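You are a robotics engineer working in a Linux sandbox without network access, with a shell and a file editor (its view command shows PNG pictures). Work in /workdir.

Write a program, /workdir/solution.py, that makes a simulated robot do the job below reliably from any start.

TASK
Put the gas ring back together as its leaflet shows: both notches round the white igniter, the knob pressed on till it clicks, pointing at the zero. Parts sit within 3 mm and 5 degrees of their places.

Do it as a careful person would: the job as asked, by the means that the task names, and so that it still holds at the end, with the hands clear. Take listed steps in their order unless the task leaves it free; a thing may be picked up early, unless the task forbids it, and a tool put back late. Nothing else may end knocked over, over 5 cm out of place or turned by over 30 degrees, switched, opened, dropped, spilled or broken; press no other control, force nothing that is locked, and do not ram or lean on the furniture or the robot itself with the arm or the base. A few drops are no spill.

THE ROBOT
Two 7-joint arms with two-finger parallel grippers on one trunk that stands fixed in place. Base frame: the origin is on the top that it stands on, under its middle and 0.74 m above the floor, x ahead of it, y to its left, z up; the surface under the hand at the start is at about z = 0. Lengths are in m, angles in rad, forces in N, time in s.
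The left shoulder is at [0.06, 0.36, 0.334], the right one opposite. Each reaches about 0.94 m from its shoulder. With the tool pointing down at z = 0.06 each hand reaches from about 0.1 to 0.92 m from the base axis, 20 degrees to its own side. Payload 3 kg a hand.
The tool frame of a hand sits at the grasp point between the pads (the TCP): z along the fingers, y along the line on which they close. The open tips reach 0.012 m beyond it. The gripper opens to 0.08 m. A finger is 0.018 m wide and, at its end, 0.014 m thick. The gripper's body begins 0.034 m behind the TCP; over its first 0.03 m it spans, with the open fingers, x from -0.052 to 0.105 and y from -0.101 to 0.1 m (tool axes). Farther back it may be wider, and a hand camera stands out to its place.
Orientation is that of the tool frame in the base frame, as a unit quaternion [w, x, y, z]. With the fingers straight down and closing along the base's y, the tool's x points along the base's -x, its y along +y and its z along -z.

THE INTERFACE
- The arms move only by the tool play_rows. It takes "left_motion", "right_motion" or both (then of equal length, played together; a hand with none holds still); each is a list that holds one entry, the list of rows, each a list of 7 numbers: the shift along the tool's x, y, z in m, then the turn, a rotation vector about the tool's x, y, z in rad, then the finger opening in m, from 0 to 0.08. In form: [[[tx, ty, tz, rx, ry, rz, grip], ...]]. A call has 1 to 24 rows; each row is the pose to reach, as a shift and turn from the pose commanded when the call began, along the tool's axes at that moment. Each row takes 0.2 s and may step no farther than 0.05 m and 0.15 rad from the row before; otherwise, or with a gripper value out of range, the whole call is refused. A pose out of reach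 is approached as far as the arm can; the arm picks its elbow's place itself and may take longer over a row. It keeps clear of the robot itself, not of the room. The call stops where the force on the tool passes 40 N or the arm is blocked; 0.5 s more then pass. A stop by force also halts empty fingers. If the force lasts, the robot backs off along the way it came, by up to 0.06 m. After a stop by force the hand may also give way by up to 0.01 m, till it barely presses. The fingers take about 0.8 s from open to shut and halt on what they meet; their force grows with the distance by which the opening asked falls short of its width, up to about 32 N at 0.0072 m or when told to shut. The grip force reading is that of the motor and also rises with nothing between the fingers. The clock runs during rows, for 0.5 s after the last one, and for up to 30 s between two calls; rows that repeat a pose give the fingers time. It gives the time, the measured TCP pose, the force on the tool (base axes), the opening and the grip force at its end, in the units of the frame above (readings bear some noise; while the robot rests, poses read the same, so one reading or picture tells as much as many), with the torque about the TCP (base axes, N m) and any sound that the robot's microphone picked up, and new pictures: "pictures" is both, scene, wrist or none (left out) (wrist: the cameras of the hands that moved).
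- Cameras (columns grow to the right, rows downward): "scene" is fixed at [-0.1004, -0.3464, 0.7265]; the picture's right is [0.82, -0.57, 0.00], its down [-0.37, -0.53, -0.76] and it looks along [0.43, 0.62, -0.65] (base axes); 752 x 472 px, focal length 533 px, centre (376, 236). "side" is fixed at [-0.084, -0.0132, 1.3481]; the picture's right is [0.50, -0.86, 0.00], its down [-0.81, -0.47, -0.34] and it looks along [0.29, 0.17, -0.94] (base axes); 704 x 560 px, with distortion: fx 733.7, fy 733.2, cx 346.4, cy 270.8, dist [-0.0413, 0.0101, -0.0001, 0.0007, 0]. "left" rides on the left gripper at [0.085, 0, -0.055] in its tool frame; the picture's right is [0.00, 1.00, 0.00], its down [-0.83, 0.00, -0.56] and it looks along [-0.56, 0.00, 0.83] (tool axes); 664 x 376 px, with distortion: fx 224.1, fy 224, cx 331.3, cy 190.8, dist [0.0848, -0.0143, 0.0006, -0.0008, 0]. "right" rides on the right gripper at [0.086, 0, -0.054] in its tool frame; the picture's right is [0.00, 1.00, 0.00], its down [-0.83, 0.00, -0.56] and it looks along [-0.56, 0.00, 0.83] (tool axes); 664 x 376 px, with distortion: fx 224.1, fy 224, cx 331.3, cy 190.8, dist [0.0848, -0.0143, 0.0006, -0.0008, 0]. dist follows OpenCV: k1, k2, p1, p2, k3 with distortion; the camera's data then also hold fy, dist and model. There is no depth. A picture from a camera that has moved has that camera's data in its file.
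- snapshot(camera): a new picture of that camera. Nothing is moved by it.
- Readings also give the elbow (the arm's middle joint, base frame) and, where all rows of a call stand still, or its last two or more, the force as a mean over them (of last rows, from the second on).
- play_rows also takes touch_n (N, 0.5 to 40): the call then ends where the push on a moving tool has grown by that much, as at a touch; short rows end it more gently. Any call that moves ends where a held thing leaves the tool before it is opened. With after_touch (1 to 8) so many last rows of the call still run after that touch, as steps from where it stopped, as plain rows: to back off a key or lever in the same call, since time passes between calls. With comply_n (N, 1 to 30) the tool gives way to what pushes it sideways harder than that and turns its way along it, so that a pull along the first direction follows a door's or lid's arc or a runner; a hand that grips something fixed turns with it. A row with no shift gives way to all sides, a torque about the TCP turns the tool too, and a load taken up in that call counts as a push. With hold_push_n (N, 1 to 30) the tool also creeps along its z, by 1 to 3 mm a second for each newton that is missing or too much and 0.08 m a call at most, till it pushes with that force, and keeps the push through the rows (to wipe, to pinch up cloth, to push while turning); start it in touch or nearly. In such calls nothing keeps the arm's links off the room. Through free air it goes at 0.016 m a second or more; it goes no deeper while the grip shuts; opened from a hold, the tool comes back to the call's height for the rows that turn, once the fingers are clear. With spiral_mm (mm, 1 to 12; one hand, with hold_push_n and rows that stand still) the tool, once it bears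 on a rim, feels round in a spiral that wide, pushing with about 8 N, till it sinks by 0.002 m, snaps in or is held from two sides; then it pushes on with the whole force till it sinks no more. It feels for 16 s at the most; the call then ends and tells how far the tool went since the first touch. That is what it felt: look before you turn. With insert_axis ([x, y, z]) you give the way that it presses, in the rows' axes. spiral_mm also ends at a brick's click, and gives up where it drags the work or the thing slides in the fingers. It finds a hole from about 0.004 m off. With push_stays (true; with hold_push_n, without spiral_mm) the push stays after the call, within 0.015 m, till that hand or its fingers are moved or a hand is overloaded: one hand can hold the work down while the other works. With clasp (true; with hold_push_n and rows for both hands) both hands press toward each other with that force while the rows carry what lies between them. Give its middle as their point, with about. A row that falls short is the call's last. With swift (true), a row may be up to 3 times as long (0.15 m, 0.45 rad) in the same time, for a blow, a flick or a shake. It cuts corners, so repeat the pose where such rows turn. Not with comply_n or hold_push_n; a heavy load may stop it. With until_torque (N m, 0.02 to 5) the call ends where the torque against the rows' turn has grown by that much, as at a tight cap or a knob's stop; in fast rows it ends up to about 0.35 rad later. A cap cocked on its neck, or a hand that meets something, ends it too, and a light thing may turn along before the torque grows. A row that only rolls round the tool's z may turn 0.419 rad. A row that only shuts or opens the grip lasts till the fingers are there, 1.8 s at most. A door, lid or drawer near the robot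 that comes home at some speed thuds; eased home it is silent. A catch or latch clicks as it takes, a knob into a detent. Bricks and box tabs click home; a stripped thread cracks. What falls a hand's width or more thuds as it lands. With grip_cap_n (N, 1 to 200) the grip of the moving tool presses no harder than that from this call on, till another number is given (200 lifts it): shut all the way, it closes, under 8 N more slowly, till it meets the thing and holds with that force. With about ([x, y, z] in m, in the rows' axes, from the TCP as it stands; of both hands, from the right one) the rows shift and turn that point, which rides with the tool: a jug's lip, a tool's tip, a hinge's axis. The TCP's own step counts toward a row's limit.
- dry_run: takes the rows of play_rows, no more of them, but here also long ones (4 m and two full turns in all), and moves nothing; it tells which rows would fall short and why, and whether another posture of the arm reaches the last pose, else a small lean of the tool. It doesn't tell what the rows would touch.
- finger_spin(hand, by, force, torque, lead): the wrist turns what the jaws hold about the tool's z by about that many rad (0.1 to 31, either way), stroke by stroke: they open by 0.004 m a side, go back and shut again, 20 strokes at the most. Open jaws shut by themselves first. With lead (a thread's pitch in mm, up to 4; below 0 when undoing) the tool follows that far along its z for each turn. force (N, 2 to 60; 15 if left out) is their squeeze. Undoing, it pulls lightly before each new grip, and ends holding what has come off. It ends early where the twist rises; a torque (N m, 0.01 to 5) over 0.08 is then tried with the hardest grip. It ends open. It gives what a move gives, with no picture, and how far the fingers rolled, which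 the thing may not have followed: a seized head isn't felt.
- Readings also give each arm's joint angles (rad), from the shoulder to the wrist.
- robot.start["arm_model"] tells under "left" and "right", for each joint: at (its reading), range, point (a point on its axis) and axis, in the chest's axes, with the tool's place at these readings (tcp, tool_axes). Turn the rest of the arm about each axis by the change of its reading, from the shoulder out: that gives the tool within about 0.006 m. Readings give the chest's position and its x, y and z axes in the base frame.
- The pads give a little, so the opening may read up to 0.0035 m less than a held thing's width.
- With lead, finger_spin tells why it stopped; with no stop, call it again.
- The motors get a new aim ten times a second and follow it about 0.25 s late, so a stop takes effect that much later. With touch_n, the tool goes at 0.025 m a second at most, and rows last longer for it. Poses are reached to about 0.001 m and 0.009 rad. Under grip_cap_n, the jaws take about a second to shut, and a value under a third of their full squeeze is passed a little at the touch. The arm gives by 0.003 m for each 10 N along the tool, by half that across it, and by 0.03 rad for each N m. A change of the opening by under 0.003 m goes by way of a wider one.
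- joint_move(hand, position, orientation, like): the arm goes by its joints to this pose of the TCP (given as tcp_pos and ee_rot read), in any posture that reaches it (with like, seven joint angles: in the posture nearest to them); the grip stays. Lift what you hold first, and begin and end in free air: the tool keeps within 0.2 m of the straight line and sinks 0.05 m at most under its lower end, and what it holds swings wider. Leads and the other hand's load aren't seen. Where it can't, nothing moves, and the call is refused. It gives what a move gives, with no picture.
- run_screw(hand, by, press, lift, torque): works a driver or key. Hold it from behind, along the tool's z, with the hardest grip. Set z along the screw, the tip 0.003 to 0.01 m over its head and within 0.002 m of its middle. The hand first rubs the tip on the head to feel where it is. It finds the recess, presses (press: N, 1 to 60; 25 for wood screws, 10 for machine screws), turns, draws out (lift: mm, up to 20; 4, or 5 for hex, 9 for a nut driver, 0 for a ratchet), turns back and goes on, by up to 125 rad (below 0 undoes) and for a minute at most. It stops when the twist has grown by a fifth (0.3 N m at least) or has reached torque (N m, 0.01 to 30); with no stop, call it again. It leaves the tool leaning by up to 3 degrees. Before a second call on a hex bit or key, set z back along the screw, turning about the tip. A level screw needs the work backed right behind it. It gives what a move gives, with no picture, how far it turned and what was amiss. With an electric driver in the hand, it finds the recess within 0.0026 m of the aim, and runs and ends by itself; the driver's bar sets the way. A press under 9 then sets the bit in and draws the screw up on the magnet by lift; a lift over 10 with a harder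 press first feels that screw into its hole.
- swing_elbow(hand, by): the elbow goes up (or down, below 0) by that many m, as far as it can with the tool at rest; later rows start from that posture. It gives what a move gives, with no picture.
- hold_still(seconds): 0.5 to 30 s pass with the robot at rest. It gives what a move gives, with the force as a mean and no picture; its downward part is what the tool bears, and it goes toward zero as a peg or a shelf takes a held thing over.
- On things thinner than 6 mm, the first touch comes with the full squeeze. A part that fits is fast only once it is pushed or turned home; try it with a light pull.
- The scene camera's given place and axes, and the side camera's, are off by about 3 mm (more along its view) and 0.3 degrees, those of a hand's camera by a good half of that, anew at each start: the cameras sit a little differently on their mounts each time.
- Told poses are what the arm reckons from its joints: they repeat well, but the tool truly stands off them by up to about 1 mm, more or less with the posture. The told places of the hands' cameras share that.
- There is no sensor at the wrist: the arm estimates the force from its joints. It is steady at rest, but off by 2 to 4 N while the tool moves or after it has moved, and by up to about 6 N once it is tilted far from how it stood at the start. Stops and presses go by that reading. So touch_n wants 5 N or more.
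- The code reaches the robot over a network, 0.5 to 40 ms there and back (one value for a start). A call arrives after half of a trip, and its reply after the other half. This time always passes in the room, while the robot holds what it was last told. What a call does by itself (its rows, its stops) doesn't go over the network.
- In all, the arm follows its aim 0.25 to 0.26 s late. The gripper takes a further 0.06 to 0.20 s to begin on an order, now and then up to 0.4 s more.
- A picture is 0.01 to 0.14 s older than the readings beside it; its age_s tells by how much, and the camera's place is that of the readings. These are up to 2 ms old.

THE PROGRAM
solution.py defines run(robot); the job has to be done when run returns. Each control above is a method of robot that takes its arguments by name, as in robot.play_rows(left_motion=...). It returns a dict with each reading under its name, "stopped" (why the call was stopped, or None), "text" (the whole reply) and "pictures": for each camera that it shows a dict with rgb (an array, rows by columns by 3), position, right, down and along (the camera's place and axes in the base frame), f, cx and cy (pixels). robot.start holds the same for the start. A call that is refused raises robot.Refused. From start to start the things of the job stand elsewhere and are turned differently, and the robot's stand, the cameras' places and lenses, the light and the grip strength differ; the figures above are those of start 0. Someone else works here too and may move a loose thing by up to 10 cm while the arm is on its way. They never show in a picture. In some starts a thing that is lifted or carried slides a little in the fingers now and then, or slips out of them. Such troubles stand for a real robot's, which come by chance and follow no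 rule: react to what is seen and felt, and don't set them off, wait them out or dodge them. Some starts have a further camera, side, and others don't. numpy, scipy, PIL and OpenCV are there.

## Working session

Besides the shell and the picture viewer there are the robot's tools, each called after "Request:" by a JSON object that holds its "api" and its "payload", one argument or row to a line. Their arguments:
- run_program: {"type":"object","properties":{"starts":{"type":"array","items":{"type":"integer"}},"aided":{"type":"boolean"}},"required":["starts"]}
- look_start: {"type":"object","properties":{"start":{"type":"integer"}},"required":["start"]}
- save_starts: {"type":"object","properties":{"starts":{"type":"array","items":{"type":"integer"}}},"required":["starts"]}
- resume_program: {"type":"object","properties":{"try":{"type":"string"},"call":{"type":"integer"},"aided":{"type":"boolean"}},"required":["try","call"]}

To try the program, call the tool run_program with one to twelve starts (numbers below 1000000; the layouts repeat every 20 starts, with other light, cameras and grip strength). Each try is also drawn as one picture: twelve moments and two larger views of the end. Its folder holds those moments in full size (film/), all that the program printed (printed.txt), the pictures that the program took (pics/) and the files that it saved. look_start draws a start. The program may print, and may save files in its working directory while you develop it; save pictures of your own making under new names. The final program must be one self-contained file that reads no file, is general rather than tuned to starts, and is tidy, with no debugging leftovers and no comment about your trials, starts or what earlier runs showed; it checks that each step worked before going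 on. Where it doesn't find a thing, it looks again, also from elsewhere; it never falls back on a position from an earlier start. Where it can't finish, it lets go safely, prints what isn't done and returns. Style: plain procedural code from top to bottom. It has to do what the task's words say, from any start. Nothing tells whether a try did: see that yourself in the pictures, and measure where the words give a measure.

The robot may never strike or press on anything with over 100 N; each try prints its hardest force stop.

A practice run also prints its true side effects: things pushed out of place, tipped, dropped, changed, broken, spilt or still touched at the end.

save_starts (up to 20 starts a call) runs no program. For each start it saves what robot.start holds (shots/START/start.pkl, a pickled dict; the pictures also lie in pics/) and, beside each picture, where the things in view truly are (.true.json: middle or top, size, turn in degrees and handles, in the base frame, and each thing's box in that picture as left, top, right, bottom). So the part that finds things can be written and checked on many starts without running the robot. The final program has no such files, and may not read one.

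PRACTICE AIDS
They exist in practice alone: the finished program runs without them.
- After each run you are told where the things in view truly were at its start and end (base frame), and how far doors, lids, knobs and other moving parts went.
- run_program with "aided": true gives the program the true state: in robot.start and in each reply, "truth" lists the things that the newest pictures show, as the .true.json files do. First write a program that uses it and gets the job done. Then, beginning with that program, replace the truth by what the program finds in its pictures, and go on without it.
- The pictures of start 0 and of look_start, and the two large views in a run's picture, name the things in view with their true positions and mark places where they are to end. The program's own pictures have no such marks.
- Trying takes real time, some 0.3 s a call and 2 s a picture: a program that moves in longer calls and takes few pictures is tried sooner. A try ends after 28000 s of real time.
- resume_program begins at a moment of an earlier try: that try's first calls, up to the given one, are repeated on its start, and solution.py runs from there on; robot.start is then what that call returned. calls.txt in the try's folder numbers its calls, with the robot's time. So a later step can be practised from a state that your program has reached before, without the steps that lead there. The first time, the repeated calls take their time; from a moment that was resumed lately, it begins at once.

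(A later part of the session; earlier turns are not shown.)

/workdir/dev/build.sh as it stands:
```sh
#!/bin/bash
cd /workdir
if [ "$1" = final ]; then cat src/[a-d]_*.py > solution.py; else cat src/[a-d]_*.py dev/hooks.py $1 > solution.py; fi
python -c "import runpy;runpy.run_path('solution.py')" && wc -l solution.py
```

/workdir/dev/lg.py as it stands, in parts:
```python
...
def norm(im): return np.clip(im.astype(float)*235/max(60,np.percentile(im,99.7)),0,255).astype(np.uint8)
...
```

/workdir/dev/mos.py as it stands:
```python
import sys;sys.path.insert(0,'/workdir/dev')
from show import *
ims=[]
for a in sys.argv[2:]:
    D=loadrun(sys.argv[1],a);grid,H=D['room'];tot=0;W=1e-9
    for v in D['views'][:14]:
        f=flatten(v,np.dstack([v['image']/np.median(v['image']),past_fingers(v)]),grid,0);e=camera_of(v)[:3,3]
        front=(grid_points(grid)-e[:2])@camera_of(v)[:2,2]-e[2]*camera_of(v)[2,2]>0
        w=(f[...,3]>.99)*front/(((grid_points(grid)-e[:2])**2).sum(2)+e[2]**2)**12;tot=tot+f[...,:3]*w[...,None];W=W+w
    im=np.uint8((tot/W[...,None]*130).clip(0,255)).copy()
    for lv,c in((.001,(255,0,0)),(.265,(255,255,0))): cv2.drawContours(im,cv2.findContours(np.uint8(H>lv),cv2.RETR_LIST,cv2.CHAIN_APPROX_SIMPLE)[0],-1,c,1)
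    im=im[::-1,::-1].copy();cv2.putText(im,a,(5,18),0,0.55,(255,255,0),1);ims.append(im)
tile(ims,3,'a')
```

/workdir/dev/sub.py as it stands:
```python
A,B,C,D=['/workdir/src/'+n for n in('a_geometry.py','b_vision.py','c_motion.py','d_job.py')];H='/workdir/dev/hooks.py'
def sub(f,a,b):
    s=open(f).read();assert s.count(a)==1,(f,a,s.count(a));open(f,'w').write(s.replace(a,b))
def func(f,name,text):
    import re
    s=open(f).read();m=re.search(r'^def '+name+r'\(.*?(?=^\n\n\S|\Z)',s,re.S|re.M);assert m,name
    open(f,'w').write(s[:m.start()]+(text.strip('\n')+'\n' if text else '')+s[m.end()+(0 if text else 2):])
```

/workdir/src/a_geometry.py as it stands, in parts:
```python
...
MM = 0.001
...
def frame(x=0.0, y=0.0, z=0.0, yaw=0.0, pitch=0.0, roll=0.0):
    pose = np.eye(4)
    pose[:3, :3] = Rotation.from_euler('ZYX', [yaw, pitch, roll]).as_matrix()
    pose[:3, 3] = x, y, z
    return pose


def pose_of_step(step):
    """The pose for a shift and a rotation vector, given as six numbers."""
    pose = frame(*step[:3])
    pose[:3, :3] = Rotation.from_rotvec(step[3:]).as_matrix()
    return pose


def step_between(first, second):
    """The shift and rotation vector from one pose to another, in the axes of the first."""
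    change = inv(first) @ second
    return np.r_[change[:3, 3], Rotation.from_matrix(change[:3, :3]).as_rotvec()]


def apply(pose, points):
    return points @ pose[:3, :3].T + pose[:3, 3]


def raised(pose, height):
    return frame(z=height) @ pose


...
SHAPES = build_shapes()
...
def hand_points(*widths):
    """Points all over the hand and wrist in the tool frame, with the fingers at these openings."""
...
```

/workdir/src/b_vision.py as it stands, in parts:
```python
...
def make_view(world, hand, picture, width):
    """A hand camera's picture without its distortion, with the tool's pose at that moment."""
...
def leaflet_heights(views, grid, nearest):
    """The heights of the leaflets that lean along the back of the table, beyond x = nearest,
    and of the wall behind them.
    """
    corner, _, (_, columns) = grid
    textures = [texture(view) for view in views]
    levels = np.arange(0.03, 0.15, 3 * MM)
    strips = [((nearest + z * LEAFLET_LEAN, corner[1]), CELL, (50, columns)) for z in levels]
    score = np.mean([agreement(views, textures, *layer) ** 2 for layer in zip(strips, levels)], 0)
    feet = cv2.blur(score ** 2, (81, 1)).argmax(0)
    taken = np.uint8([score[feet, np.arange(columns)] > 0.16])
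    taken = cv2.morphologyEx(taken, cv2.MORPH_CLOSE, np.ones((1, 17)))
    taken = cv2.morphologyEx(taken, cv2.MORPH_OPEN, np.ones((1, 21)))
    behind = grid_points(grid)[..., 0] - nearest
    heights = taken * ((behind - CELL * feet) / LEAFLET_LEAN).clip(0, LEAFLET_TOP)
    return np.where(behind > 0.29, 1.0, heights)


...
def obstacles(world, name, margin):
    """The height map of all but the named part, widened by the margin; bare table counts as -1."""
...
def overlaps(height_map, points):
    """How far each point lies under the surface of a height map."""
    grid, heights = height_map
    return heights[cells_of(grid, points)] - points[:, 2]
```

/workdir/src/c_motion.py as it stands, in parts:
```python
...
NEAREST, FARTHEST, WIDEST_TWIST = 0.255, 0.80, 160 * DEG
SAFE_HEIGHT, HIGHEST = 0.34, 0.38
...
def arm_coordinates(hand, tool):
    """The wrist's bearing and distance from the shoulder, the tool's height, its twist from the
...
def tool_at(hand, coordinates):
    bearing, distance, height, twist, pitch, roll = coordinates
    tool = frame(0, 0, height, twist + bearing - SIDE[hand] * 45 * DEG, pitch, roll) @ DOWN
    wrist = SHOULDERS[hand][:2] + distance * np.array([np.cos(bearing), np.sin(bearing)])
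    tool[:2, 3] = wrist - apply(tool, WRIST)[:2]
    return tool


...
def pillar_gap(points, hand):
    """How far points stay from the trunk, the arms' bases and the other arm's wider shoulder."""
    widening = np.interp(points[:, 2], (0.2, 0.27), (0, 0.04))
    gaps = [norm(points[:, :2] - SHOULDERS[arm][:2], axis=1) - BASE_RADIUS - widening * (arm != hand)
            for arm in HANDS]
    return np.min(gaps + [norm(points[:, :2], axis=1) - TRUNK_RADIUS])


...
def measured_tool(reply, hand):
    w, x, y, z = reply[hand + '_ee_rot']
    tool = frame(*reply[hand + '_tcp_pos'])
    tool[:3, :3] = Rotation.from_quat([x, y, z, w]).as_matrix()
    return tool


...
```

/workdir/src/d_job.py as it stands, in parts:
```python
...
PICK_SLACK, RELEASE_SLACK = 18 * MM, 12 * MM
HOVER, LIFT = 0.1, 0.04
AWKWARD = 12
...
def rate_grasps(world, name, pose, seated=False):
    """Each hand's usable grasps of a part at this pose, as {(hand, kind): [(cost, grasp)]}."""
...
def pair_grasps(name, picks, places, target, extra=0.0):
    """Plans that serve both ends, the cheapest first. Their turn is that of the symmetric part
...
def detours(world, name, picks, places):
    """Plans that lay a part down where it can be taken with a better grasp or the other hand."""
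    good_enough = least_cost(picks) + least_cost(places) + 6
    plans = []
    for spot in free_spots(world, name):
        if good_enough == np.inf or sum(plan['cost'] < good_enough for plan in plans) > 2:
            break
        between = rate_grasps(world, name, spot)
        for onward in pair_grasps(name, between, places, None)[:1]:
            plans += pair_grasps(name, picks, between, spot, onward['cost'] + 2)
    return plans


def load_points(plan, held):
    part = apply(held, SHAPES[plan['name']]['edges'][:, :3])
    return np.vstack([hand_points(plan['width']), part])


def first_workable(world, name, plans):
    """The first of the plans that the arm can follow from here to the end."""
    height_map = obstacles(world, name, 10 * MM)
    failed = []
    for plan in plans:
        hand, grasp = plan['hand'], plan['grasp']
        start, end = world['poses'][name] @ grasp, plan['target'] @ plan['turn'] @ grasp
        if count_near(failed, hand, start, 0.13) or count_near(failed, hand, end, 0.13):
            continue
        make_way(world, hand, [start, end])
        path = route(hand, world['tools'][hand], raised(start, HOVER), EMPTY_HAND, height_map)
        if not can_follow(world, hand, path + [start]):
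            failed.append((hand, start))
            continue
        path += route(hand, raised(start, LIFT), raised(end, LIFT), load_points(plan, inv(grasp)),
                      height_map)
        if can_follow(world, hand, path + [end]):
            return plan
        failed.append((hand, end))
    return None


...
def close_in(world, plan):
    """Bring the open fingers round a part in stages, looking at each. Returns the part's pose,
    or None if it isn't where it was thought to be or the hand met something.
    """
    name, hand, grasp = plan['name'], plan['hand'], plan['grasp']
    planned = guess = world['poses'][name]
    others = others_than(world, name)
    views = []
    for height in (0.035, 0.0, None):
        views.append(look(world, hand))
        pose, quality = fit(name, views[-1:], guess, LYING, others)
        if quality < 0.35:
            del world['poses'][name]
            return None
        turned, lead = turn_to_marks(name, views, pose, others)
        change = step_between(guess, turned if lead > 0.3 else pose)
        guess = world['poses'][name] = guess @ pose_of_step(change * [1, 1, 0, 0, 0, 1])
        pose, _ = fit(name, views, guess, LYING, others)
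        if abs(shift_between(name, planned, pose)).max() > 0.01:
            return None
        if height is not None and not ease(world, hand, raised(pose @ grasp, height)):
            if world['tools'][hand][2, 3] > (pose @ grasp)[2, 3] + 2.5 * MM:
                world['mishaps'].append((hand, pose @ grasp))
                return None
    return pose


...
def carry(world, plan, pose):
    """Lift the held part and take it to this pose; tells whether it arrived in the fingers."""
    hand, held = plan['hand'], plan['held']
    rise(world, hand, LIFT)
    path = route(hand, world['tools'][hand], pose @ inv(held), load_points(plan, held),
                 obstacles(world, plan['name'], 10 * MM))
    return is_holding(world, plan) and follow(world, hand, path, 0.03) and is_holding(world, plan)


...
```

Request:
{"api": "run_program", "payload": {
  "starts": [0],
  "aided": true
}}

```text
start 0: the program ran to its end; ended at 35 s after 42 calls; force stops 0; side effects: none; picture: runs/012_start0/film.png
truly, at the start (base frame, m): drip pan middle [0.186, 0.032, 0.007], turned 128.0 degrees; burner crown middle [0.391, 0.421, 0.011], turned -75.0 degrees; burner cap middle [0.5, 0.558, 0.007], turned -35.0 degrees; pan support middle [0.224, 0.489, 0.025], turned 10.0 degrees; coffee pot star middle [0.356, 0.08, 0.006], turned 167.0 degrees; knob collar middle [0.354, -0.038, 0.004], turned -137.0 degrees; gas knob middle [0.458, 0.081, 0.011], turned -100.0 degrees; gas ring leaflet middle [0.616, 0.221, 0.133], turned -87.0 degrees; toy pail middle [0.436, 0.65, 0.017], turned 120.0 degrees; grey stone ring middle [0.346, 0.665, 0.006], turned 90.0 degrees; short peg middle [0.414, -0.143, 0.041], turned 90.0 degrees; red stone ring middle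 [0.251, 0.665, 0.006], turned 123.0 degrees; tall peg middle [0.37, -0.143, 0.062], turned 90.0 degrees; gas ring middle [0.346, 0.26, 0.042], turned -90.0 degrees; tall peg middle [0.414, -0.187, 0.062], turned 90.0 degrees; roof knob middle [0.426, 0.71, 0.009], turned 90.0 degrees
truly, at the end (base frame, m): drip pan middle [0.186, 0.032, 0.007], turned 128.0 degrees; burner crown middle [0.391, 0.421, 0.011], turned -75.0 degrees; burner cap middle [0.5, 0.558, 0.007], turned -35.0 degrees; pan support middle [0.224, 0.489, 0.025], turned 10.0 degrees; coffee pot star middle [0.356, 0.08, 0.006], turned 167.0 degrees; knob collar middle [0.354, -0.038, 0.004], turned -137.0 degrees; gas knob middle [0.458, 0.081, 0.011], turned -100.0 degrees; gas ring middle [0.346, 0.26, 0.042], turned -90.0 degrees; gas ring leaflet middle [0.616, 0.221, 0.133], turned -87.0 degrees; toy pail middle [0.436, 0.65, 0.017], turned 120.0 degrees; grey stone ring middle [0.346, 0.665, 0.006], turned 90.0 degrees; red stone ring middle [0.251, 0.665, 0.006], turned 123.0 degrees; roof knob middle [0.426, 0.71, 0.009], turned 90.0 degrees; tall peg middle [0.37, -0.143, 0.062], turned 90.0 degrees; short peg middle [0.326, -0.143, 0.041], turned 90.0 degrees; short peg middle [0.414, -0.143, 0.041], turned 90.0 degrees
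```

```bash
cd /workdir && cat runs/012_start0/o.txt
```

```text
(450.0 100.0 300.0|70.0 -0.0 0.0) cam [0.63 -0.88 0.22|-0.19 0.08 0.10] read-cam [-0.18 0.93 -0.42|-0.04 0.04 -0.15]None
(363.0 260.0 197.0|135.0 -0.0 0.0) cam [0.63 -0.16 0.22|-0.12 0.15 0.04] read-cam [-0.70 0.94 -0.42|0.06 -0.00 -0.01]None
(363.0 260.0 178.0|135.0 -0.0 0.0) cam [1.20 -0.64 0.13|-0.13 0.15 0.09] read-cam [-0.85 0.99 -0.73|0.07 -0.00 -0.06]None
(363.0 260.0 168.0|135.0 -0.0 0.0) cam [1.07 -0.51 0.54|-0.13 0.16 0.09] read-cam [-0.93 1.22 -0.34|0.07 -0.01 -0.07]None
(363.0 260.0 163.0|135.0 -0.0 0.0) cam [1.19 -0.64 0.30|-0.15 0.14 0.10] read-cam [-1.04 0.92 -0.10|0.09 0.01 -0.07]None
(363.0 260.0 161.0|135.0 -0.0 0.0) cam [1.27 -0.61 0.32|-0.13 0.15 0.11] read-cam [-1.26 1.04 -0.32|0.07 0.00 -0.09]None
(363.0 260.0 161.0|135.0 -0.0 0.0) cam [1.33 -0.69 0.21|-0.12 0.14 0.12] read-cam [-1.33 1.12 -0.31|0.06 0.01 -0.09]None
(364.0 260.0 161.0|135.0 -0.0 0.0) cam [1.61 -0.10 0.50|-0.13 0.13 0.11] read-cam [-1.04 1.09 -0.30|0.07 0.02 -0.08]None
(365.0 260.0 161.0|135.0 -0.0 0.0) cam [0.70 -0.32 0.32|-0.12 0.15 0.10] read-cam [-0.91 0.81 -0.22|0.06 0.00 -0.07]None
(364.0 260.0 161.0|135.0 -0.0 0.0) cam [1.77 -0.10 0.63|-0.12 0.16 0.10] read-cam [-1.06 1.10 -0.63|0.06 -0.01 -0.07]None
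(363.0 260.0 161.0|135.0 -0.0 0.0) cam [1.42 -0.61 0.63|-0.13 0.15 0.11] read-cam [-1.06 0.97 -0.33|0.06 -0.00 -0.08]None
(363.0 261.0 161.0|135.0 -0.0 0.0) cam [1.27 0.25 0.53|-0.13 0.15 0.11] read-cam [-0.92 1.10 -0.43|0.06 -0.00 -0.08]None
(363.0 262.0 161.0|135.0 -0.0 0.0) cam [1.70 -0.02 0.73|-0.14 0.15 0.11] read-cam [-0.84 1.16 -0.32|0.08 -0.00 -0.08]None
(363.0 261.0 161.0|135.0 -0.0 0.0) cam [1.06 -0.80 0.73|-0.14 0.15 0.11] read-cam [-0.92 1.23 -0.42|0.08 -0.00 -0.08]None
(363.0 260.0 161.0|135.0 -0.0 0.0) cam [1.28 -0.31 0.03|-0.13 0.16 0.10] read-cam [-0.85 1.02 -0.53|0.07 -0.01 -0.08]None
(363.0 260.0 158.0|135.0 -0.0 0.0) cam [1.62 -0.65 -0.48|-0.13 0.15 0.09] read-cam [-0.98 1.29 -0.22|0.07 0.00 -0.07]None
(363.0 260.0 154.0|135.0 -0.0 0.0) cam [1.63 -0.67 0.53|-0.12 0.15 0.10] read-cam [-1.06 0.81 -0.53|0.06 -0.00 -0.07]None
(363.0 260.0 150.0|135.0 -0.0 0.0) cam [0.70 -0.60 0.12|-0.12 0.15 0.10] read-cam [-0.98 1.02 -0.12|0.06 0.00 -0.07]None
(363.0 260.0 158.0|135.0 -0.0 0.0) cam [0.99 -0.32 0.12|-0.13 0.15 0.11] read-cam [-0.91 0.95 -0.22|0.07 0.00 -0.08]None
(363.0 260.0 166.0|135.0 -0.0 0.0) cam [0.90 -0.40 0.30|-0.12 0.13 0.11] read-cam [-0.83 1.32 -0.50|0.06 0.02 -0.08]None
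(363.0 260.0 161.0|135.0 -0.0 0.0) cam [1.06 0.05 -0.07|-0.13 0.15 0.10] read-cam [-1.06 0.80 -0.43|0.07 -0.01 -0.07]None
```

```bash
cd /workdir && cat > /tmp/e.py <<'E'
exec(open('/workdir/dev/sub.py').read())
func(C,'play','''
def play(world, rows, **options):
    """Play rows for one hand or both; tells whether they all ran.

    Rows count from where a hand was last told to be, which is kept in world['tools'].
    """
    motions = {hand + '_motion': [rows[hand]] for hand in rows}
    reply = world['reply'] = world['robot'].play_rows(**motions, **options)
    ran = not reply['stopped'] and 'out of reach' not in reply['text']
    for hand in rows:
        aim = world['tools'][hand] @ pose_of_step(rows[hand][-1][:6])
        measured = measured_tool(reply, hand)
        there = ran and norm(step_between(aim, measured)[:3]) < 4 * MM
        world['tools'][hand] = aim if there else measured
    return ran
''')
func(C,'look','''
def look(world, hand):
    """A view from where the hand is. Moves are aimed by sight, so the pose that is kept for the
    hand is drawn toward the one that comes with the picture.
    """
    picture = world['robot'].snapshot(camera=hand)['pictures'][hand]
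    view = make_view(world, hand, picture, world['reply'][hand + '_width'])
    tool = world['tools'][hand]
    world['tools'][hand] = tool @ pose_of_step(0.7 * step_between(tool, view['tool']))
    return view
''')
E
python /tmp/e.py; cat dev/t8.py dev/t7.py dev/e6.py; python dev/t8.py 11 10 collar 1; python dev/mos.py 11 10 1
```

```text
# t8 run start part : grasp tables
import sys,time;sys.path.insert(0,'/workdir/dev')
from show import *
D=loadrun(sys.argv[1],sys.argv[2]);name=sys.argv[3];F=D['fits'];sv=[f for f in F if f[0]=='survey'];P={'stove':sv[-1][4]}
for f in F:
    if f[0]=='detect': P.setdefault(f[1],f[4])
w={'poses':P,'on table':dict(P),'done':[],'mishaps':[],'room':map_room([D['views'][i] for i in sv[0][2]],P['stove'])}
for n in STEPS:
    if n==name: break
    P[n]=seat_of(w,n)
for tag,pose,seated in (('pick',P[name],False),('seat',seat_of(w,name),True)):
    r=rate_grasps(w,name,pose,seated)
    print(tag,pose[:2,3].round(3),'; '.join('%s p%d: '%(h[0],k[1])+','.join('%d$%.0f'%(np.arctan2(*-(pose@g['tool'])[1::-1,0])/DEG,c) for c,g in sorted(v,key=lambda x:x[0])[:4]) for (h,k),v in sorted(r.items(),key=lambda kv:min(x[0] for x in kv[1]))[:16]))
if len(sys.argv)>4:
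    pose=P[name];hm=obstacles(w,name,2.5*MM)
    for g in grasps(name):
        t=pose@g['tool'];pts=hand_points(g['width'],g['width']+PICK_SLACK);c=apply(t,pts);o=overlaps(hm,c)
        for h in HANDS:
            gap=pillar_gap(c,h)
            if gap>-.03 and reach_cost(h,t)<99 and (o>0).sum()<25: print(h,'yaw%.0f p%d gap%.3f n%d'%(np.arctan2(*-t[1::-1,0])/DEG,g['kind'][1],gap,(o>0).sum()),c[o.argmax()].round(3),(pts[o.argmax()]/MM).round(),'zmin %.3f'%c[pts[:,2]<-.01,2].min())
    grid,H=w['room'];S=grid_points(grid)
    for lv in (.025,.122): m=abs(H-lv)<1e-5;m&=S[...,0]<.5;print(lv,S[m].min(0),S[m].max(0))
# offline planner test on saved surveys
import sys,time;sys.path.insert(0,'/workdir/dev')
from show import *
import show
show.first_workable=lambda w,n,p:p[0] if p else None
for a in sys.argv[2:]:
    D=loadrun(sys.argv[1],a);F=D['fits'];sv=[f for f in F if f[0]=='survey'];P={'stove':sv[-1][4]}
    for f in F:
        if f[0]=='detect': P.setdefault(f[1],f[4])
    w={'poses':P,'on table':dict(P),'done':[],'mishaps':[],'room':map_room([D['views'][i] for i in sv[0][2]],P['stove'])};o=a
    for n in STEPS:
        for k in range(3):
            t=time.time();p=plan_step(w,n)
            if p is None: o+=f' {n}:NONE';break
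            o+=f" {n[:3]}:{p['hand'][0]}{p['cost']:.1f}"+('(%.0fs)'%(time.time()-t) if time.time()-t>2 else '')
            if p['target'][2,3]: break
            o+='>%s'%((p['target']-P[n])[:2,3]*1000).round();P[n]=p['target']@p['turn']
        P[n]=seat_of(w,n);w['done'].append(n)
    print(o)

import re
def run(robot):
    world = {'robot': robot, 'reply': robot.start, 'tools': {hand: measured_tool(robot.start, hand) for hand in HANDS}, 'openings': dict.fromkeys(HANDS, 0.06)}
    out=open('probe.txt','w')
    def dry(hand,path):
        rows=[[0.0]*7]
        for t in path:
            row=row_to(world['tools'][hand],t,0.06)
            turns=[row[3:6]+l*2*np.pi*unit(np.array(row[3:6])) for l in (0,-1,1)]
            row[3:6]=min(turns,key=lambda t:norm(t-rows[-1][3:6])).tolist();rows.append(row)
        return robot.dry_run(**{hand+'_motion':[rows[1:]]})['text']
    def lead(hand,t,n=3):
        a,b=arm_coordinates(hand,world['tools'][hand]),arm_coordinates(hand,t)
        return [tool_at(hand,a+(b-a)*(k+1)/(n+1)) for k in range(n)]
    def first(txt,ds):
        m=re.search(r'\(row (\d+): ([^;]*)',txt)
        if not m: return 'ok'
        k=int(m.group(1))-4;why=m.group(2)
        return ('%.2f'%ds[k] if k>=0 else 'lead')+('A' if 'other arm' in why else 'B' if 'body' in why else 'S' if 'stretch' in why else 'J'+''.join(re.findall(r'\d',why.split('(')[0])) if 'joint' in why else why)
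    def go(hand,c):
        t=tool_at(hand,c);return move(world,{hand:lead(hand,t,8)+[t]})
    go('right',[-11*DEG,.38,.34,0,0,0]);go('left',[0,.45,.34,0,0,0])
    ds=np.arange(.34,.135,-.01)
    for z in (.015,.08,.18):
        for p in (0,20):
            print('own z',z,'p',p,[(y,first(dry('left',lead('left',P[0])+P),ds)) for y in (0,60,-60,-90,-120,180) for P in [[frame(.06+d*np.cos(.5),.36+d*np.sin(.5),z,.5+y*DEG,p*DEG)@DOWN for d in ds]]],file=out)
    for d,z in ((.25,.015),(.21,.08),(.18,.015),(.14,.015)):
        print('post',d,z,[(y,'another' in dry('left',lead('left',t)+[t])) for y in range(0,360,45) for t in [frame(.06+d,.36,z,y*DEG)@DOWN]],file=out)
    for park_ in ([-11*DEG,.38],[-53*DEG,.5],[-85*DEG,.55]):
        print('park',park_,go('right',park_+[.34,0,0,0]),world['reply']['right_joint angles'],file=out)
        ds=np.arange(.30,.095,-.01)
        for phi in (-28,0,45,75):
            for z in (.015,.12,.3):
                print(' phi',phi,'z',z,[(y,first(dry('left',lead('left',P[0])+P),ds)) for y in (180,90,-90,0) for P in [[frame(.06+d*np.cos(phi*DEG),-.36+d*np.sin(phi*DEG),z,(phi+y)*DEG)@DOWN for d in ds]]],file=out)
    ds=np.arange(.72,.925,.01)
    for z in (.015,.08,.18,.3):
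        print('far',z,[(y,p,first(dry('left',lead('left',P[0])+P),ds)) for y,p in ((0,0),(180,20),(180,36),(0,-20),(-90,20)) for P in [[frame(.06+d*np.cos(-.5),.36+d*np.sin(-.5),z,-.5+y*DEG,p*DEG)@DOWN for d in ds]]],file=out)
pick [ 0.589 -0.378] 
seat [ 0.242 -0.04 ] r p0: 14$1,0$1,29$1,-15$1; l p0: -15$1,0$1,-30$1,14$1; r p-10: 14$2,0$2,29$2,-15$2; l p-10: -15$2,0$2,-30$2,14$2; r p10: 149$3,164$3,-150$3,-165$3; l p10: -150$3,-165$3,149$3,179$3; r p-20: 0$3,-15$3,14$3,-30$7; l p-20: -15$3,0$3,14$3,-30$6; r p20: 164$3,179$3,-165$4,149$6; l p20: -165$3,164$3,179$3,-150$6; l p43: -150$5,-135$8,-120$10,134$11; l p28: -150$6,164$7,179$8,-165$8; r p28: 164$7,179$8,134$8,-165$9; l p36: -150$7,-135$8,134$8,-120$10; r p36: 134$8,119$10,-150$14,-165$16; r p43: 134$10,119$10,-165$18
0.025 [ 0.22       -0.50512102] [ 0.43       -0.42512102]
0.122 [ 0.2325     -0.49262102] [ 0.4175     -0.43762102]
```

View /workdir/v/a.png

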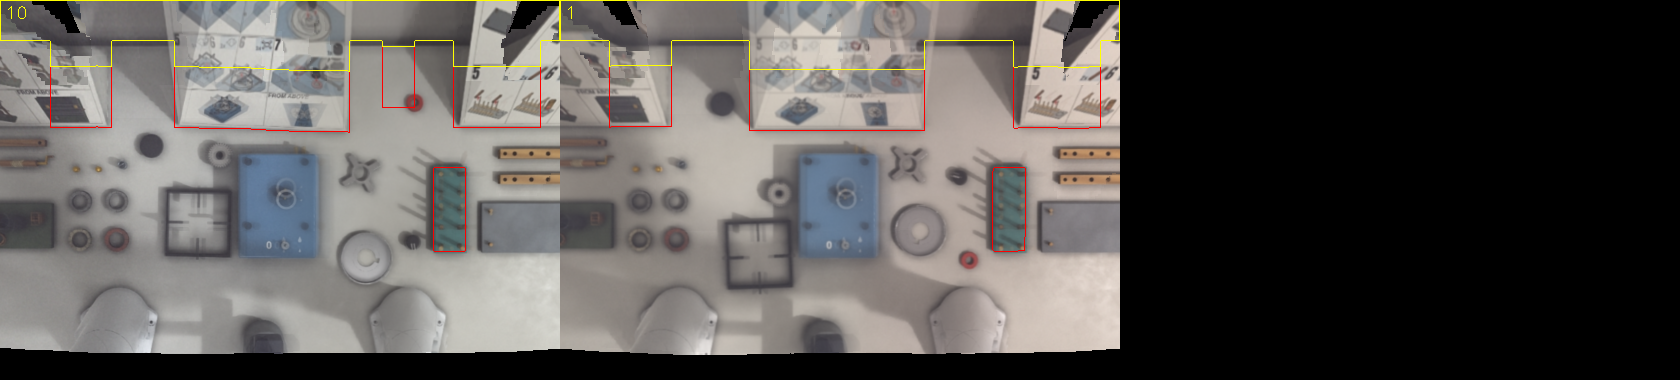

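```bash
cd /workdir && tail -3 runs/011_start0/log.txt | cut -c1-500; tail -3 runs/011_start2/log.txt | cut -c1-500; tail -6 runs/011_start1/log.txt | cut -c1-400; grep DRY runs/011_start10/log.txt | cut -c1-260 | head -4; grep -c DRY runs/011_start*/log.txt
```

```text
  472 DONE knob True
  472 CALL 356 play_rows right [0.0, 0.0, -2.1] 0.0796 right hand out of reach, approached as far as the arm can: row 2 (row 2: the arm would meet the other arm; short by 0.033 m and 0.0 rad)
  478 END cpu 51
  737 CALL 457 play_rows right [0.1, 1.0, -0.1] 0.08 right hand out of reach, approached as far as the arm can: row 2 (row 2: the arm is stretched; short by 0.005 m and 0.0 rad)
  739 CALL 458 play_rows left [1.1, 1.3, 0.0] 0.0794 left hand out of reach, approached as far as the arm can: row 17 (row 17: the arm would meet the other arm; short by 0.009 m and 0.017 rad)
  745 END cpu 81
  396 DONE star True
  410 DRY left hand would fall short: row 23, 24 (row 23: the arm would meet the other arm; short by 0.013 m and 0.017 rad; another posture of the arm reaches the last pose)
  410 DRY right hand would fall short: row 24 (row 24: the arm would meet the robot's body; short by 0.146 m and 0.0 rad; another posture of the arm reaches the last pose)
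  410 PLAN collar None
  410 DONE collar False
  418 END cpu 47
   90 DRY left hand would fall short: row 24 (row 24: the arm would meet the other arm; short by 0.306 m and 0.0 rad; another posture of the arm reaches the last pose)
   90 DRY left hand would fall short: row 24 (row 24: the arm would meet the other arm; short by 0.314 m and 0.0 rad; another posture of the arm reaches the last pose)
   90 DRY left hand would fall short: row 24 (row 24: the arm would meet the other arm; short by 0.32 m and 0.0 rad; another posture of the arm reaches the last pose)
   90 DRY left hand would fall short: row 24 (row 24: the arm would meet the other arm; short by 0.294 m and 0.0 rad; another posture of the arm reaches the last pose)
runs/011_start0/log.txt:0
runs/011_start1/log.txt:2
runs/011_start10/log.txt:6
runs/011_start11/log.txt:1
runs/011_start2/log.txt:25
runs/011_start5/log.txt:0
```

```bash
cd /workdir && grep -E "DRY|PLAN" runs/011_start10/log.txt | cut -c1-200 | sed -n 5,8p;  grep -E "DRY|PLAN|SEARCH|LAID" runs/011_start2/log.txt | sed 's/hand would fall short//; s/the arm//g; s/another posture.*/AP/' | cut -c1-170 | head -40; cat dev/lay2.py; python dev/lay2.py
```

```text
   90 DRY left hand would fall short: row 24 (row 24: the arm would meet the other arm; short by 0.313 m and 0.0 rad; another posture of the arm reaches the last pose)
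   90 DRY left hand would fall short: row 24 (row 24: the arm would meet the other arm; short by 0.314 m and 0.0 rad; another posture of the arm reaches the last pose)
   93 PLAN pan left call 58 pitch -10 r0.653 tw-4 yaw-119 -> r0.531 tw-14 yaw-105 cost 2.6 (361.1 -40.1 58.0|-90.0 0.0 0.0) w2
  134 PLAN crown left call 88 pitch 0 r0.470 tw-51 yaw-128 -> r0.502 tw-22 yaw-120 cost 5.6 (361.7 -40.3 64.1|-90.2 0.1 -0.0) w57
   90 DRY left : row 23, 24 (row 23:  would meet the other arm; short by 0.023 m and 0.087 rad; AP
   90 DRY left : row 23, 24 (row 23:  would meet the other arm; short by 0.027 m and 0.07 rad; AP
   90 DRY left : row 23, 24 (row 23:  would meet the other arm; short by 0.03 m and 0.087 rad; AP
   90 DRY left : row 23, 24 (row 23:  would meet the other arm; short by 0.019 m and 0.017 rad; AP
   90 DRY left : row 23, 24 (row 23:  would meet the other arm; short by 0.031 m and 0.0 rad; AP
   90 DRY left : row 23, 24 (row 23:  would meet the other arm; short by 0.031 m and 0.017 rad; AP
   90 DRY left : row 23, 24 (row 23:  would meet the other arm; short by 0.017 m and 0.017 rad; AP
   90 DRY left : row 23, 24 (row 23:  would meet the other arm; short by 0.006 m and 0.017 rad; AP
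   90 DRY left : row 23, 24 (row 23:  would meet the other arm; short by 0.03 m and 0.07 rad; AP
   90 DRY left : row 24 (row 24:  would meet the other arm; short by 0.317 m and 0.0 rad; AP
   90 DRY left : row 23, 24 (row 23:  would meet the other arm; short by 0.033 m and 0.105 rad; AP
   90 DRY left : row 23, 24 (row 23:  would meet the other arm; short by 0.026 m and 0.017 rad; AP
   90 DRY left : row 23, 24 (row 23:  would meet the other arm; short by 0.033 m and 0.087 rad; AP
   90 DRY left : row 23, 24 (row 23:  would meet the other arm; short by 0.021 m and 0.017 rad; AP
   90 DRY left : row 23, 24 (row 23:  would meet the other arm; short by 0.018 m and 0.07 rad; AP
   90 DRY left : row 23, 24 (row 23:  would meet the other arm; short by 0.023 m and 0.052 rad; AP
   90 DRY left : row 23, 24 (row 23:  would meet the other arm; short by 0.028 m and 0.0 rad; AP
   90 DRY left : row 23, 24 (row 23:  would meet the other arm; short by 0.034 m and 0.017 rad; AP
   90 DRY left : row 23, 24 (row 23:  would meet the other arm; short by 0.012 m and 0.017 rad; AP
   90 DRY left : row 23, 24 (row 23:  would meet the other arm; short by 0.039 m and 0.017 rad; AP
   90 DRY left : row 23, 24 (row 23:  would meet the other arm; short by 0.018 m and 0.07 rad; AP
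   90 DRY left : row 23, 24 (row 23:  would meet the other arm; short by 0.028 m and 0.017 rad; AP
   90 DRY left : row 24 (row 24:  would meet the other arm; short by 0.319 m and 0.0 rad; AP
   90 DRY left : row 23, 24 (row 23:  would meet the other arm; short by 0.007 m and 0.0 rad; AP
   90 DRY left : row 23, 24 (row 23:  would meet the other arm; short by 0.038 m and 0.035 rad; AP
   99 PLAN pan left call 77 pitch -20 r0.593 tw-19 yaw-139 -> r0.457 tw153 yaw45 cost 8.0 (361.7 -39.9 58.0|-89.9 0.0 0.0) w2
  157 LAID True
  157 PLAN pan left call 105 pitch 10 r0.538 tw-136 yaw101 -> r0.517 tw31 yaw-75 cost 3.3 (361.7 -39.9 58.0|-89.9 0.0 0.0) w2
  211 PLAN crown left call 143 pitch 0 r0.414 tw-13 yaw-93 -> r0.501 tw128 yaw30 cost 5.7 (361.6 -39.6 64.4|-90.0 0.1 0.1) w57
  251 PLAN cap left call 174 pitch 0 r0.444 tw-4 yaw-60 -> r0.501 tw8 yaw-90 cost 1.3 (361.7 -39.5 79.5|-30.0 0.0 -0.0) w58
  297 PLAN support right call 207 pitch 0 r0.522 tw-19 yaw93 -> r0.407 tw3 yaw90 cost 0.6 (361.7 -39.6 57.9|0.0 -0.0 0.1) w6
  340 PLAN star right call 240 pitch 0 r0.391 tw3 yaw66 -> r0.440 tw-47 yaw45 cost 1.4 (361.1 -39.7 99.5|0.1 0.0 -0.2) w48
  373 PLAN collar right call 269 pitch 10 r0.490 tw-140 yaw-90 -> r0.361 tw54 yaw165 cost 5.0 (242.9 -40.2 58.7|-104.9 0.0 -0.1) w40
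  417 PLAN knob right call 301 pitch 0 r0.548 tw-1 yaw46 -> r0.368 tw-75 yaw30 cost 0.8 (242.3 -40.1 66.2|-89.9 -0.0 0.1) w36
  456 SEARCH knob True T([0.566, -0.255] y-83.0 t0 z0.0)
  469 PLAN knob right call 327 pitch 43 r0.488 tw-138 yaw-98 -> r0.735 tw54 yaw165 cost 9.4 (495.8 275.5 0.0|180.0 0.0 0.0) w36
  506 LAID False
  737 SEARCH knob False T([0.381, -0.166] y6.0 t85 z-0.009)
import json,glob,pickle,numpy as np
NM={'stove':'gas ring','pan':'drip pan','crown':'burner crown','cap':'burner cap','support':'pan support','star':'coffee pot star','collar':'knob collar','knob':'gas knob'}
def truth(s):
    T={}
    for f in glob.glob(f'/workdir/shots/{s}/pics/*.true.json'):
        for t in json.load(open(f))['things']: T.setdefault(t['name'],[]).append(t)
    return T
if __name__=='__main__':
  for s in range(20):
    T=truth(s);c=T['gas ring'][0]['centre'] if 'gas ring' in T else [-.016,0];c=np.array([c[0]+.016,c[1]])
    print(s,'cup',c.round(3),' '.join('%s(%d,%d|%d)'%(k[:3],*((np.array(T[n][0]['centre'][:2])-c)*1000),T[n][0]['yaw']) for k,n in NM.items() if n in T and k!='stove'))
0 cup [0.362 0.26 ] pan(-176,-228|128) cro(29,160|-75) cap(138,298|-35) sup(-137,228|10) sta(-6,-180|167) col(-8,-298|-137) kno(96,-179|-100)
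1 cup [0. 0.] pan(272,-242|162) cro(365,112|-5) cap(585,252|110) sup(215,161|92) sta(436,-215|130) col(199,-365|-8) kno(405,-341|-109)
2 cup [0. 0.] pan(119,-212|84) cro(399,121|147) cap(496,275|65) sup(253,169|-177) sta(431,-236|112) col(548,-279|90) kno(608,-344|-74)
3 cup [0.362 0.06 ] pan(-93,-216|-174) cro(76,210|110) cap(49,300|114) sup(-132,220|-99) sta(74,-175|130) col(-39,-337|-65) kno(125,-372|9)
4 cup [0. 0.] pan(226,-191|22) cro(455,305|-117) cap(479,210|9) sup(251,244|46) sta(397,-174|133) col(487,-356|19) kno(557,-365|110)
5 cup [0.362 0.36 ] pan(-121,-279|-118) cro(68,147|-5) cap(-4,230|-161) sup(-163,237|-177) sta(60,-206|126) col(198,-311|10) kno(34,-323|-115)
6 cup [0. 0.] pan(130,-204|-129) cro(411,203|-28) cap(430,300|-119) sup(248,245|22) sta(368,-165|145) col(426,-371|-50) kno(413,-280|-165)
7 cup [0.362 0.01 ] pan(-110,-190|-6) cro(2,230|-32) cap(118,297|91) sup(-145,256|-98) sta(50,-188|123) col(21,-310|-58) kno(120,-416|166)
8 cup [0.362 0.36 ] pan(-158,-287|-85) cro(79,153|-13) cap(60,251|-1) sup(-126,206|91) sta(27,-217|107) col(-91,-165|-103) kno(117,-324|-56)
9 cup [0. 0.] pan(235,-272|67) cro(413,123|-27) cap(443,265|-147) sup(140,169|176) sta(404,-227|117) col(549,-378|-170) kno(392,-361|-85)
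10 cup [0. 0.] pan(206,-257|-104) cro(459,110|-98) cap(483,280|85) sup(292,163|-91) sta(415,-244|-149) col(590,-378|37) kno(246,-373|10)
11 cup [0.362 0.46 ] pan(-145,-291|-165) cro(105,158|-80) cap(6,184|-142) sup(-193,223|79) sta(22,-237|117) col(139,-248|97) kno(155,-363|106)
12 cup [ 0.362 -0.04 ] pan(-71,-187|173) cro(99,308|13) cap(88,187|-135) sup(-138,236|180) sta(83,-182|129) col(266,-304|133) kno(111,-335|15)
13 cup [0. 0.] pan(64,-149|-59) cro(388,223|-5) cap(404,310|-80) sup(230,260|-8) sta(262,-213|-94) col(334,-319|-159) kno(399,-256|114)
14 cup [0. 0.] pan(206,-244|27) cro(444,193|86) cap(530,364|162) sup(93,182|178) sta(399,-180|123) col(389,-311|42) kno(469,-313|-115)
15 cup [0. 0.] pan(297,-311|-77) cro(414,84|-7) cap(472,181|117) sup(264,120|83) sta(453,-266|6) col(445,-417|86) kno(544,-408|178)
16 cup [0.362 0.06 ] pan(-229,-176|-2) cro(42,190|69) cap(163,262|84) sup(-120,209|173) sta(67,-189|123) col(-76,-227|162) kno(170,-341|-62)
17 cup [0. 0.] pan(265,-250|174) cro(553,258|129) cap(413,194|37) sup(187,193|-177) sta(430,-246|137) col(543,-377|168) kno(465,-362|31)
18 cup [0.362 0.36 ] pan(-170,-266|137) cro(174,228|34) cap(79,188|-57) sup(-130,207|174) sta(74,-175|130) col(84,-323|-29) kno(209,-351|-78)
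19 cup [ 0.362 -0.04 ] pan(-104,-285|-113) cro(59,184|174) cap(43,265|9) sup(-190,253|7) sta(77,-195|-166) col(-42,-144|39) kno(267,-290|2)
```

```bash
cd /workdir && cat > /tmp/e.py <<'E'
exec(open('/workdir/dev/sub.py').read())
func(C,'route','''
def between(start, end, stride):
    """Evenly spaced poses after start, up to end; a turn counts by an arm of 0.3 m."""
    step = step_between(start, end)
    count = 1 + int(max(norm(step[:3]), 0.3 * norm(step[3:])) / stride)
    return [start @ pose_of_step(step * (i + 1) / count) for i in range(count)]


def route(hand, start, end, points, height_map, slopes=(0, 1)):
    """Tool poses from start to end, round the shoulder and above all that is in the way. With a
    slope of 0 they keep to one height; with 1 they are low wherever they can be.
    """
    first, last = arm_coordinates(hand, start), arm_coordinates(hand, end)
    shares = np.linspace(0, 1, 2 + int(max(abs(last - first) * [30, 50, 0, 8, 8, 8])))
    apart = 0.02 * abs(np.subtract.outer(range(len(shares)), range(len(shares))))
    choices = []
    for bulge, slope in itertools.product((0, 0.05, -0.05, 0.1, -0.1, 0.15), slopes):
        track = first + shares[:, None] * (last - first)
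        room = np.clip(track[:, 1] + bulge, NEAREST + 0.075, FARTHEST - 0.03) - track[:, 1]
        track[:, 1] += room * np.sin(np.pi * shares)
        track[:, 2] = 0
        tools = [tool_at(hand, coordinates) for coordinates in track]
        floors = np.array([overlaps(height_map, apply(tool, points)).max() for tool in tools])
        floors = maximum_filter1d(floors + 0.018, 3).clip(min(first[2], last[2]), HIGHEST)
        floors[0], floors[-1] = first[2], last[2]
        tools = list(map(raised, tools, (floors - slope * apart).max(1)))
        tools = between(start, tools[0], 0.04) + tools[1:] + between(tools[-1], end, 0.04)
        crowding = sum(max(0, 0.01 - pillar_gap(apply(tool, points), hand)) for tool in tools)
        choices.append((floors.max() + 5 * crowding + 0.1 * abs(bulge), [start] + tools))
        if floors.max() <= max(first[2], last[2]) and not crowding:
            break
    return min(choices, key=lambda choice: choice[0])[1]
''')
sub(B,"cv2.MORPH_OPEN, np.ones((1, 21)))","cv2.MORPH_OPEN, np.ones((1, 51)))")
sub(D,"HOVER, LIFT = 0.1, 0.04","HOVER, LIFT = 0.06, 0.04")
sub(D,"for height in (0.035, 0.0, None):","for height in (0.028, 0.0, None):")
func(D,'load_points','''
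def loaded_route(world, plan, held, start, end):
    """A low route for the hand with the part held at this pose in the tool frame."""
    part = apply(held, SHAPES[plan['name']]['edges'][:, :3])
    return route(plan['hand'], start, end, np.vstack([hand_points(plan['width']), part]),
                 obstacles(world, plan['name'], 10 * MM), slopes=(1,))
''')
sub(D,'''        path += route(hand, raised(start, LIFT), raised(end, LIFT), load_points(plan, inv(grasp)),
                      height_map)
''','''        path += loaded_route(world, plan, inv(grasp), raised(start, LIFT), raised(end, LIFT))
''')
sub(D,'''    path = route(hand, world['tools'][hand], pose @ inv(held), load_points(plan, held),
                 obstacles(world, plan['name'], 10 * MM))
''','''    path = loaded_route(world, plan, held, world['tools'][hand], pose @ inv(held))
''')
sub(D,"        between = rate_grasps(world, name, spot)\n        for onward in pair_grasps(name, between, places, None)[:1]:\n            plans += pair_grasps(name, picks, between,","        there = rate_grasps(world, name, spot)\n        for onward in pair_grasps(name, there, places, None)[:1]:\n            plans += pair_grasps(name, picks, there,")
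E
python /tmp/e.py; dev/build.sh; python dev/t7.py 11 0 1 2 5 10 11
```

```text
1524 solution.py
0 pan:l0.6 cro:l5.9 cap:l1.8 sup:l3.0 sta:l3.4 col:r4.8 kno:r4.2
1 pan:l0.8 cro:r8.5 cap:l4.2 sup:r0.6 sta:l3.7 col:l19.4(2s)>[ 73. 122.] col:l1.4 kno:l4.4
2 pan:l3.3 cro:l5.7 cap:l1.3 sup:r0.6 sta:r1.4 col:r14.7>[-52. 555.] col:l0.9 kno:r4.9
5 pan:l0.3 cro:l6.3 cap:l2.1 sup:l1.5 sta:l2.4 col:r8.2 kno:l11.6(17s)>[-155.   42.] kno:r7.9
10 pan:l0.7 cro:r6.7 cap:l1.3 sup:l0.6 sta:r1.4 col:r1.0 kno:r12.4(8s)>[237. 653.] kno:l1.1
11 pan:l2.4 cro:l9.2 cap:l2.0 sup:l0.5 sta:l2.0 col:l12.6 kno:l14.0(9s)>[-349.  586.] kno:l11.2
```

```bash
cd /workdir && dev/build.sh && grep -n "def between\|def loaded_route\|HOVER, LIFT" solution.py && ls runs | tail -3
```

```text
1524 solution.py
752:def between(start, end, stride):
1036:HOVER, LIFT = 0.06, 0.04
1140:def loaded_route(world, plan, held, start, end):
011_start2
011_start5
012_start0
```

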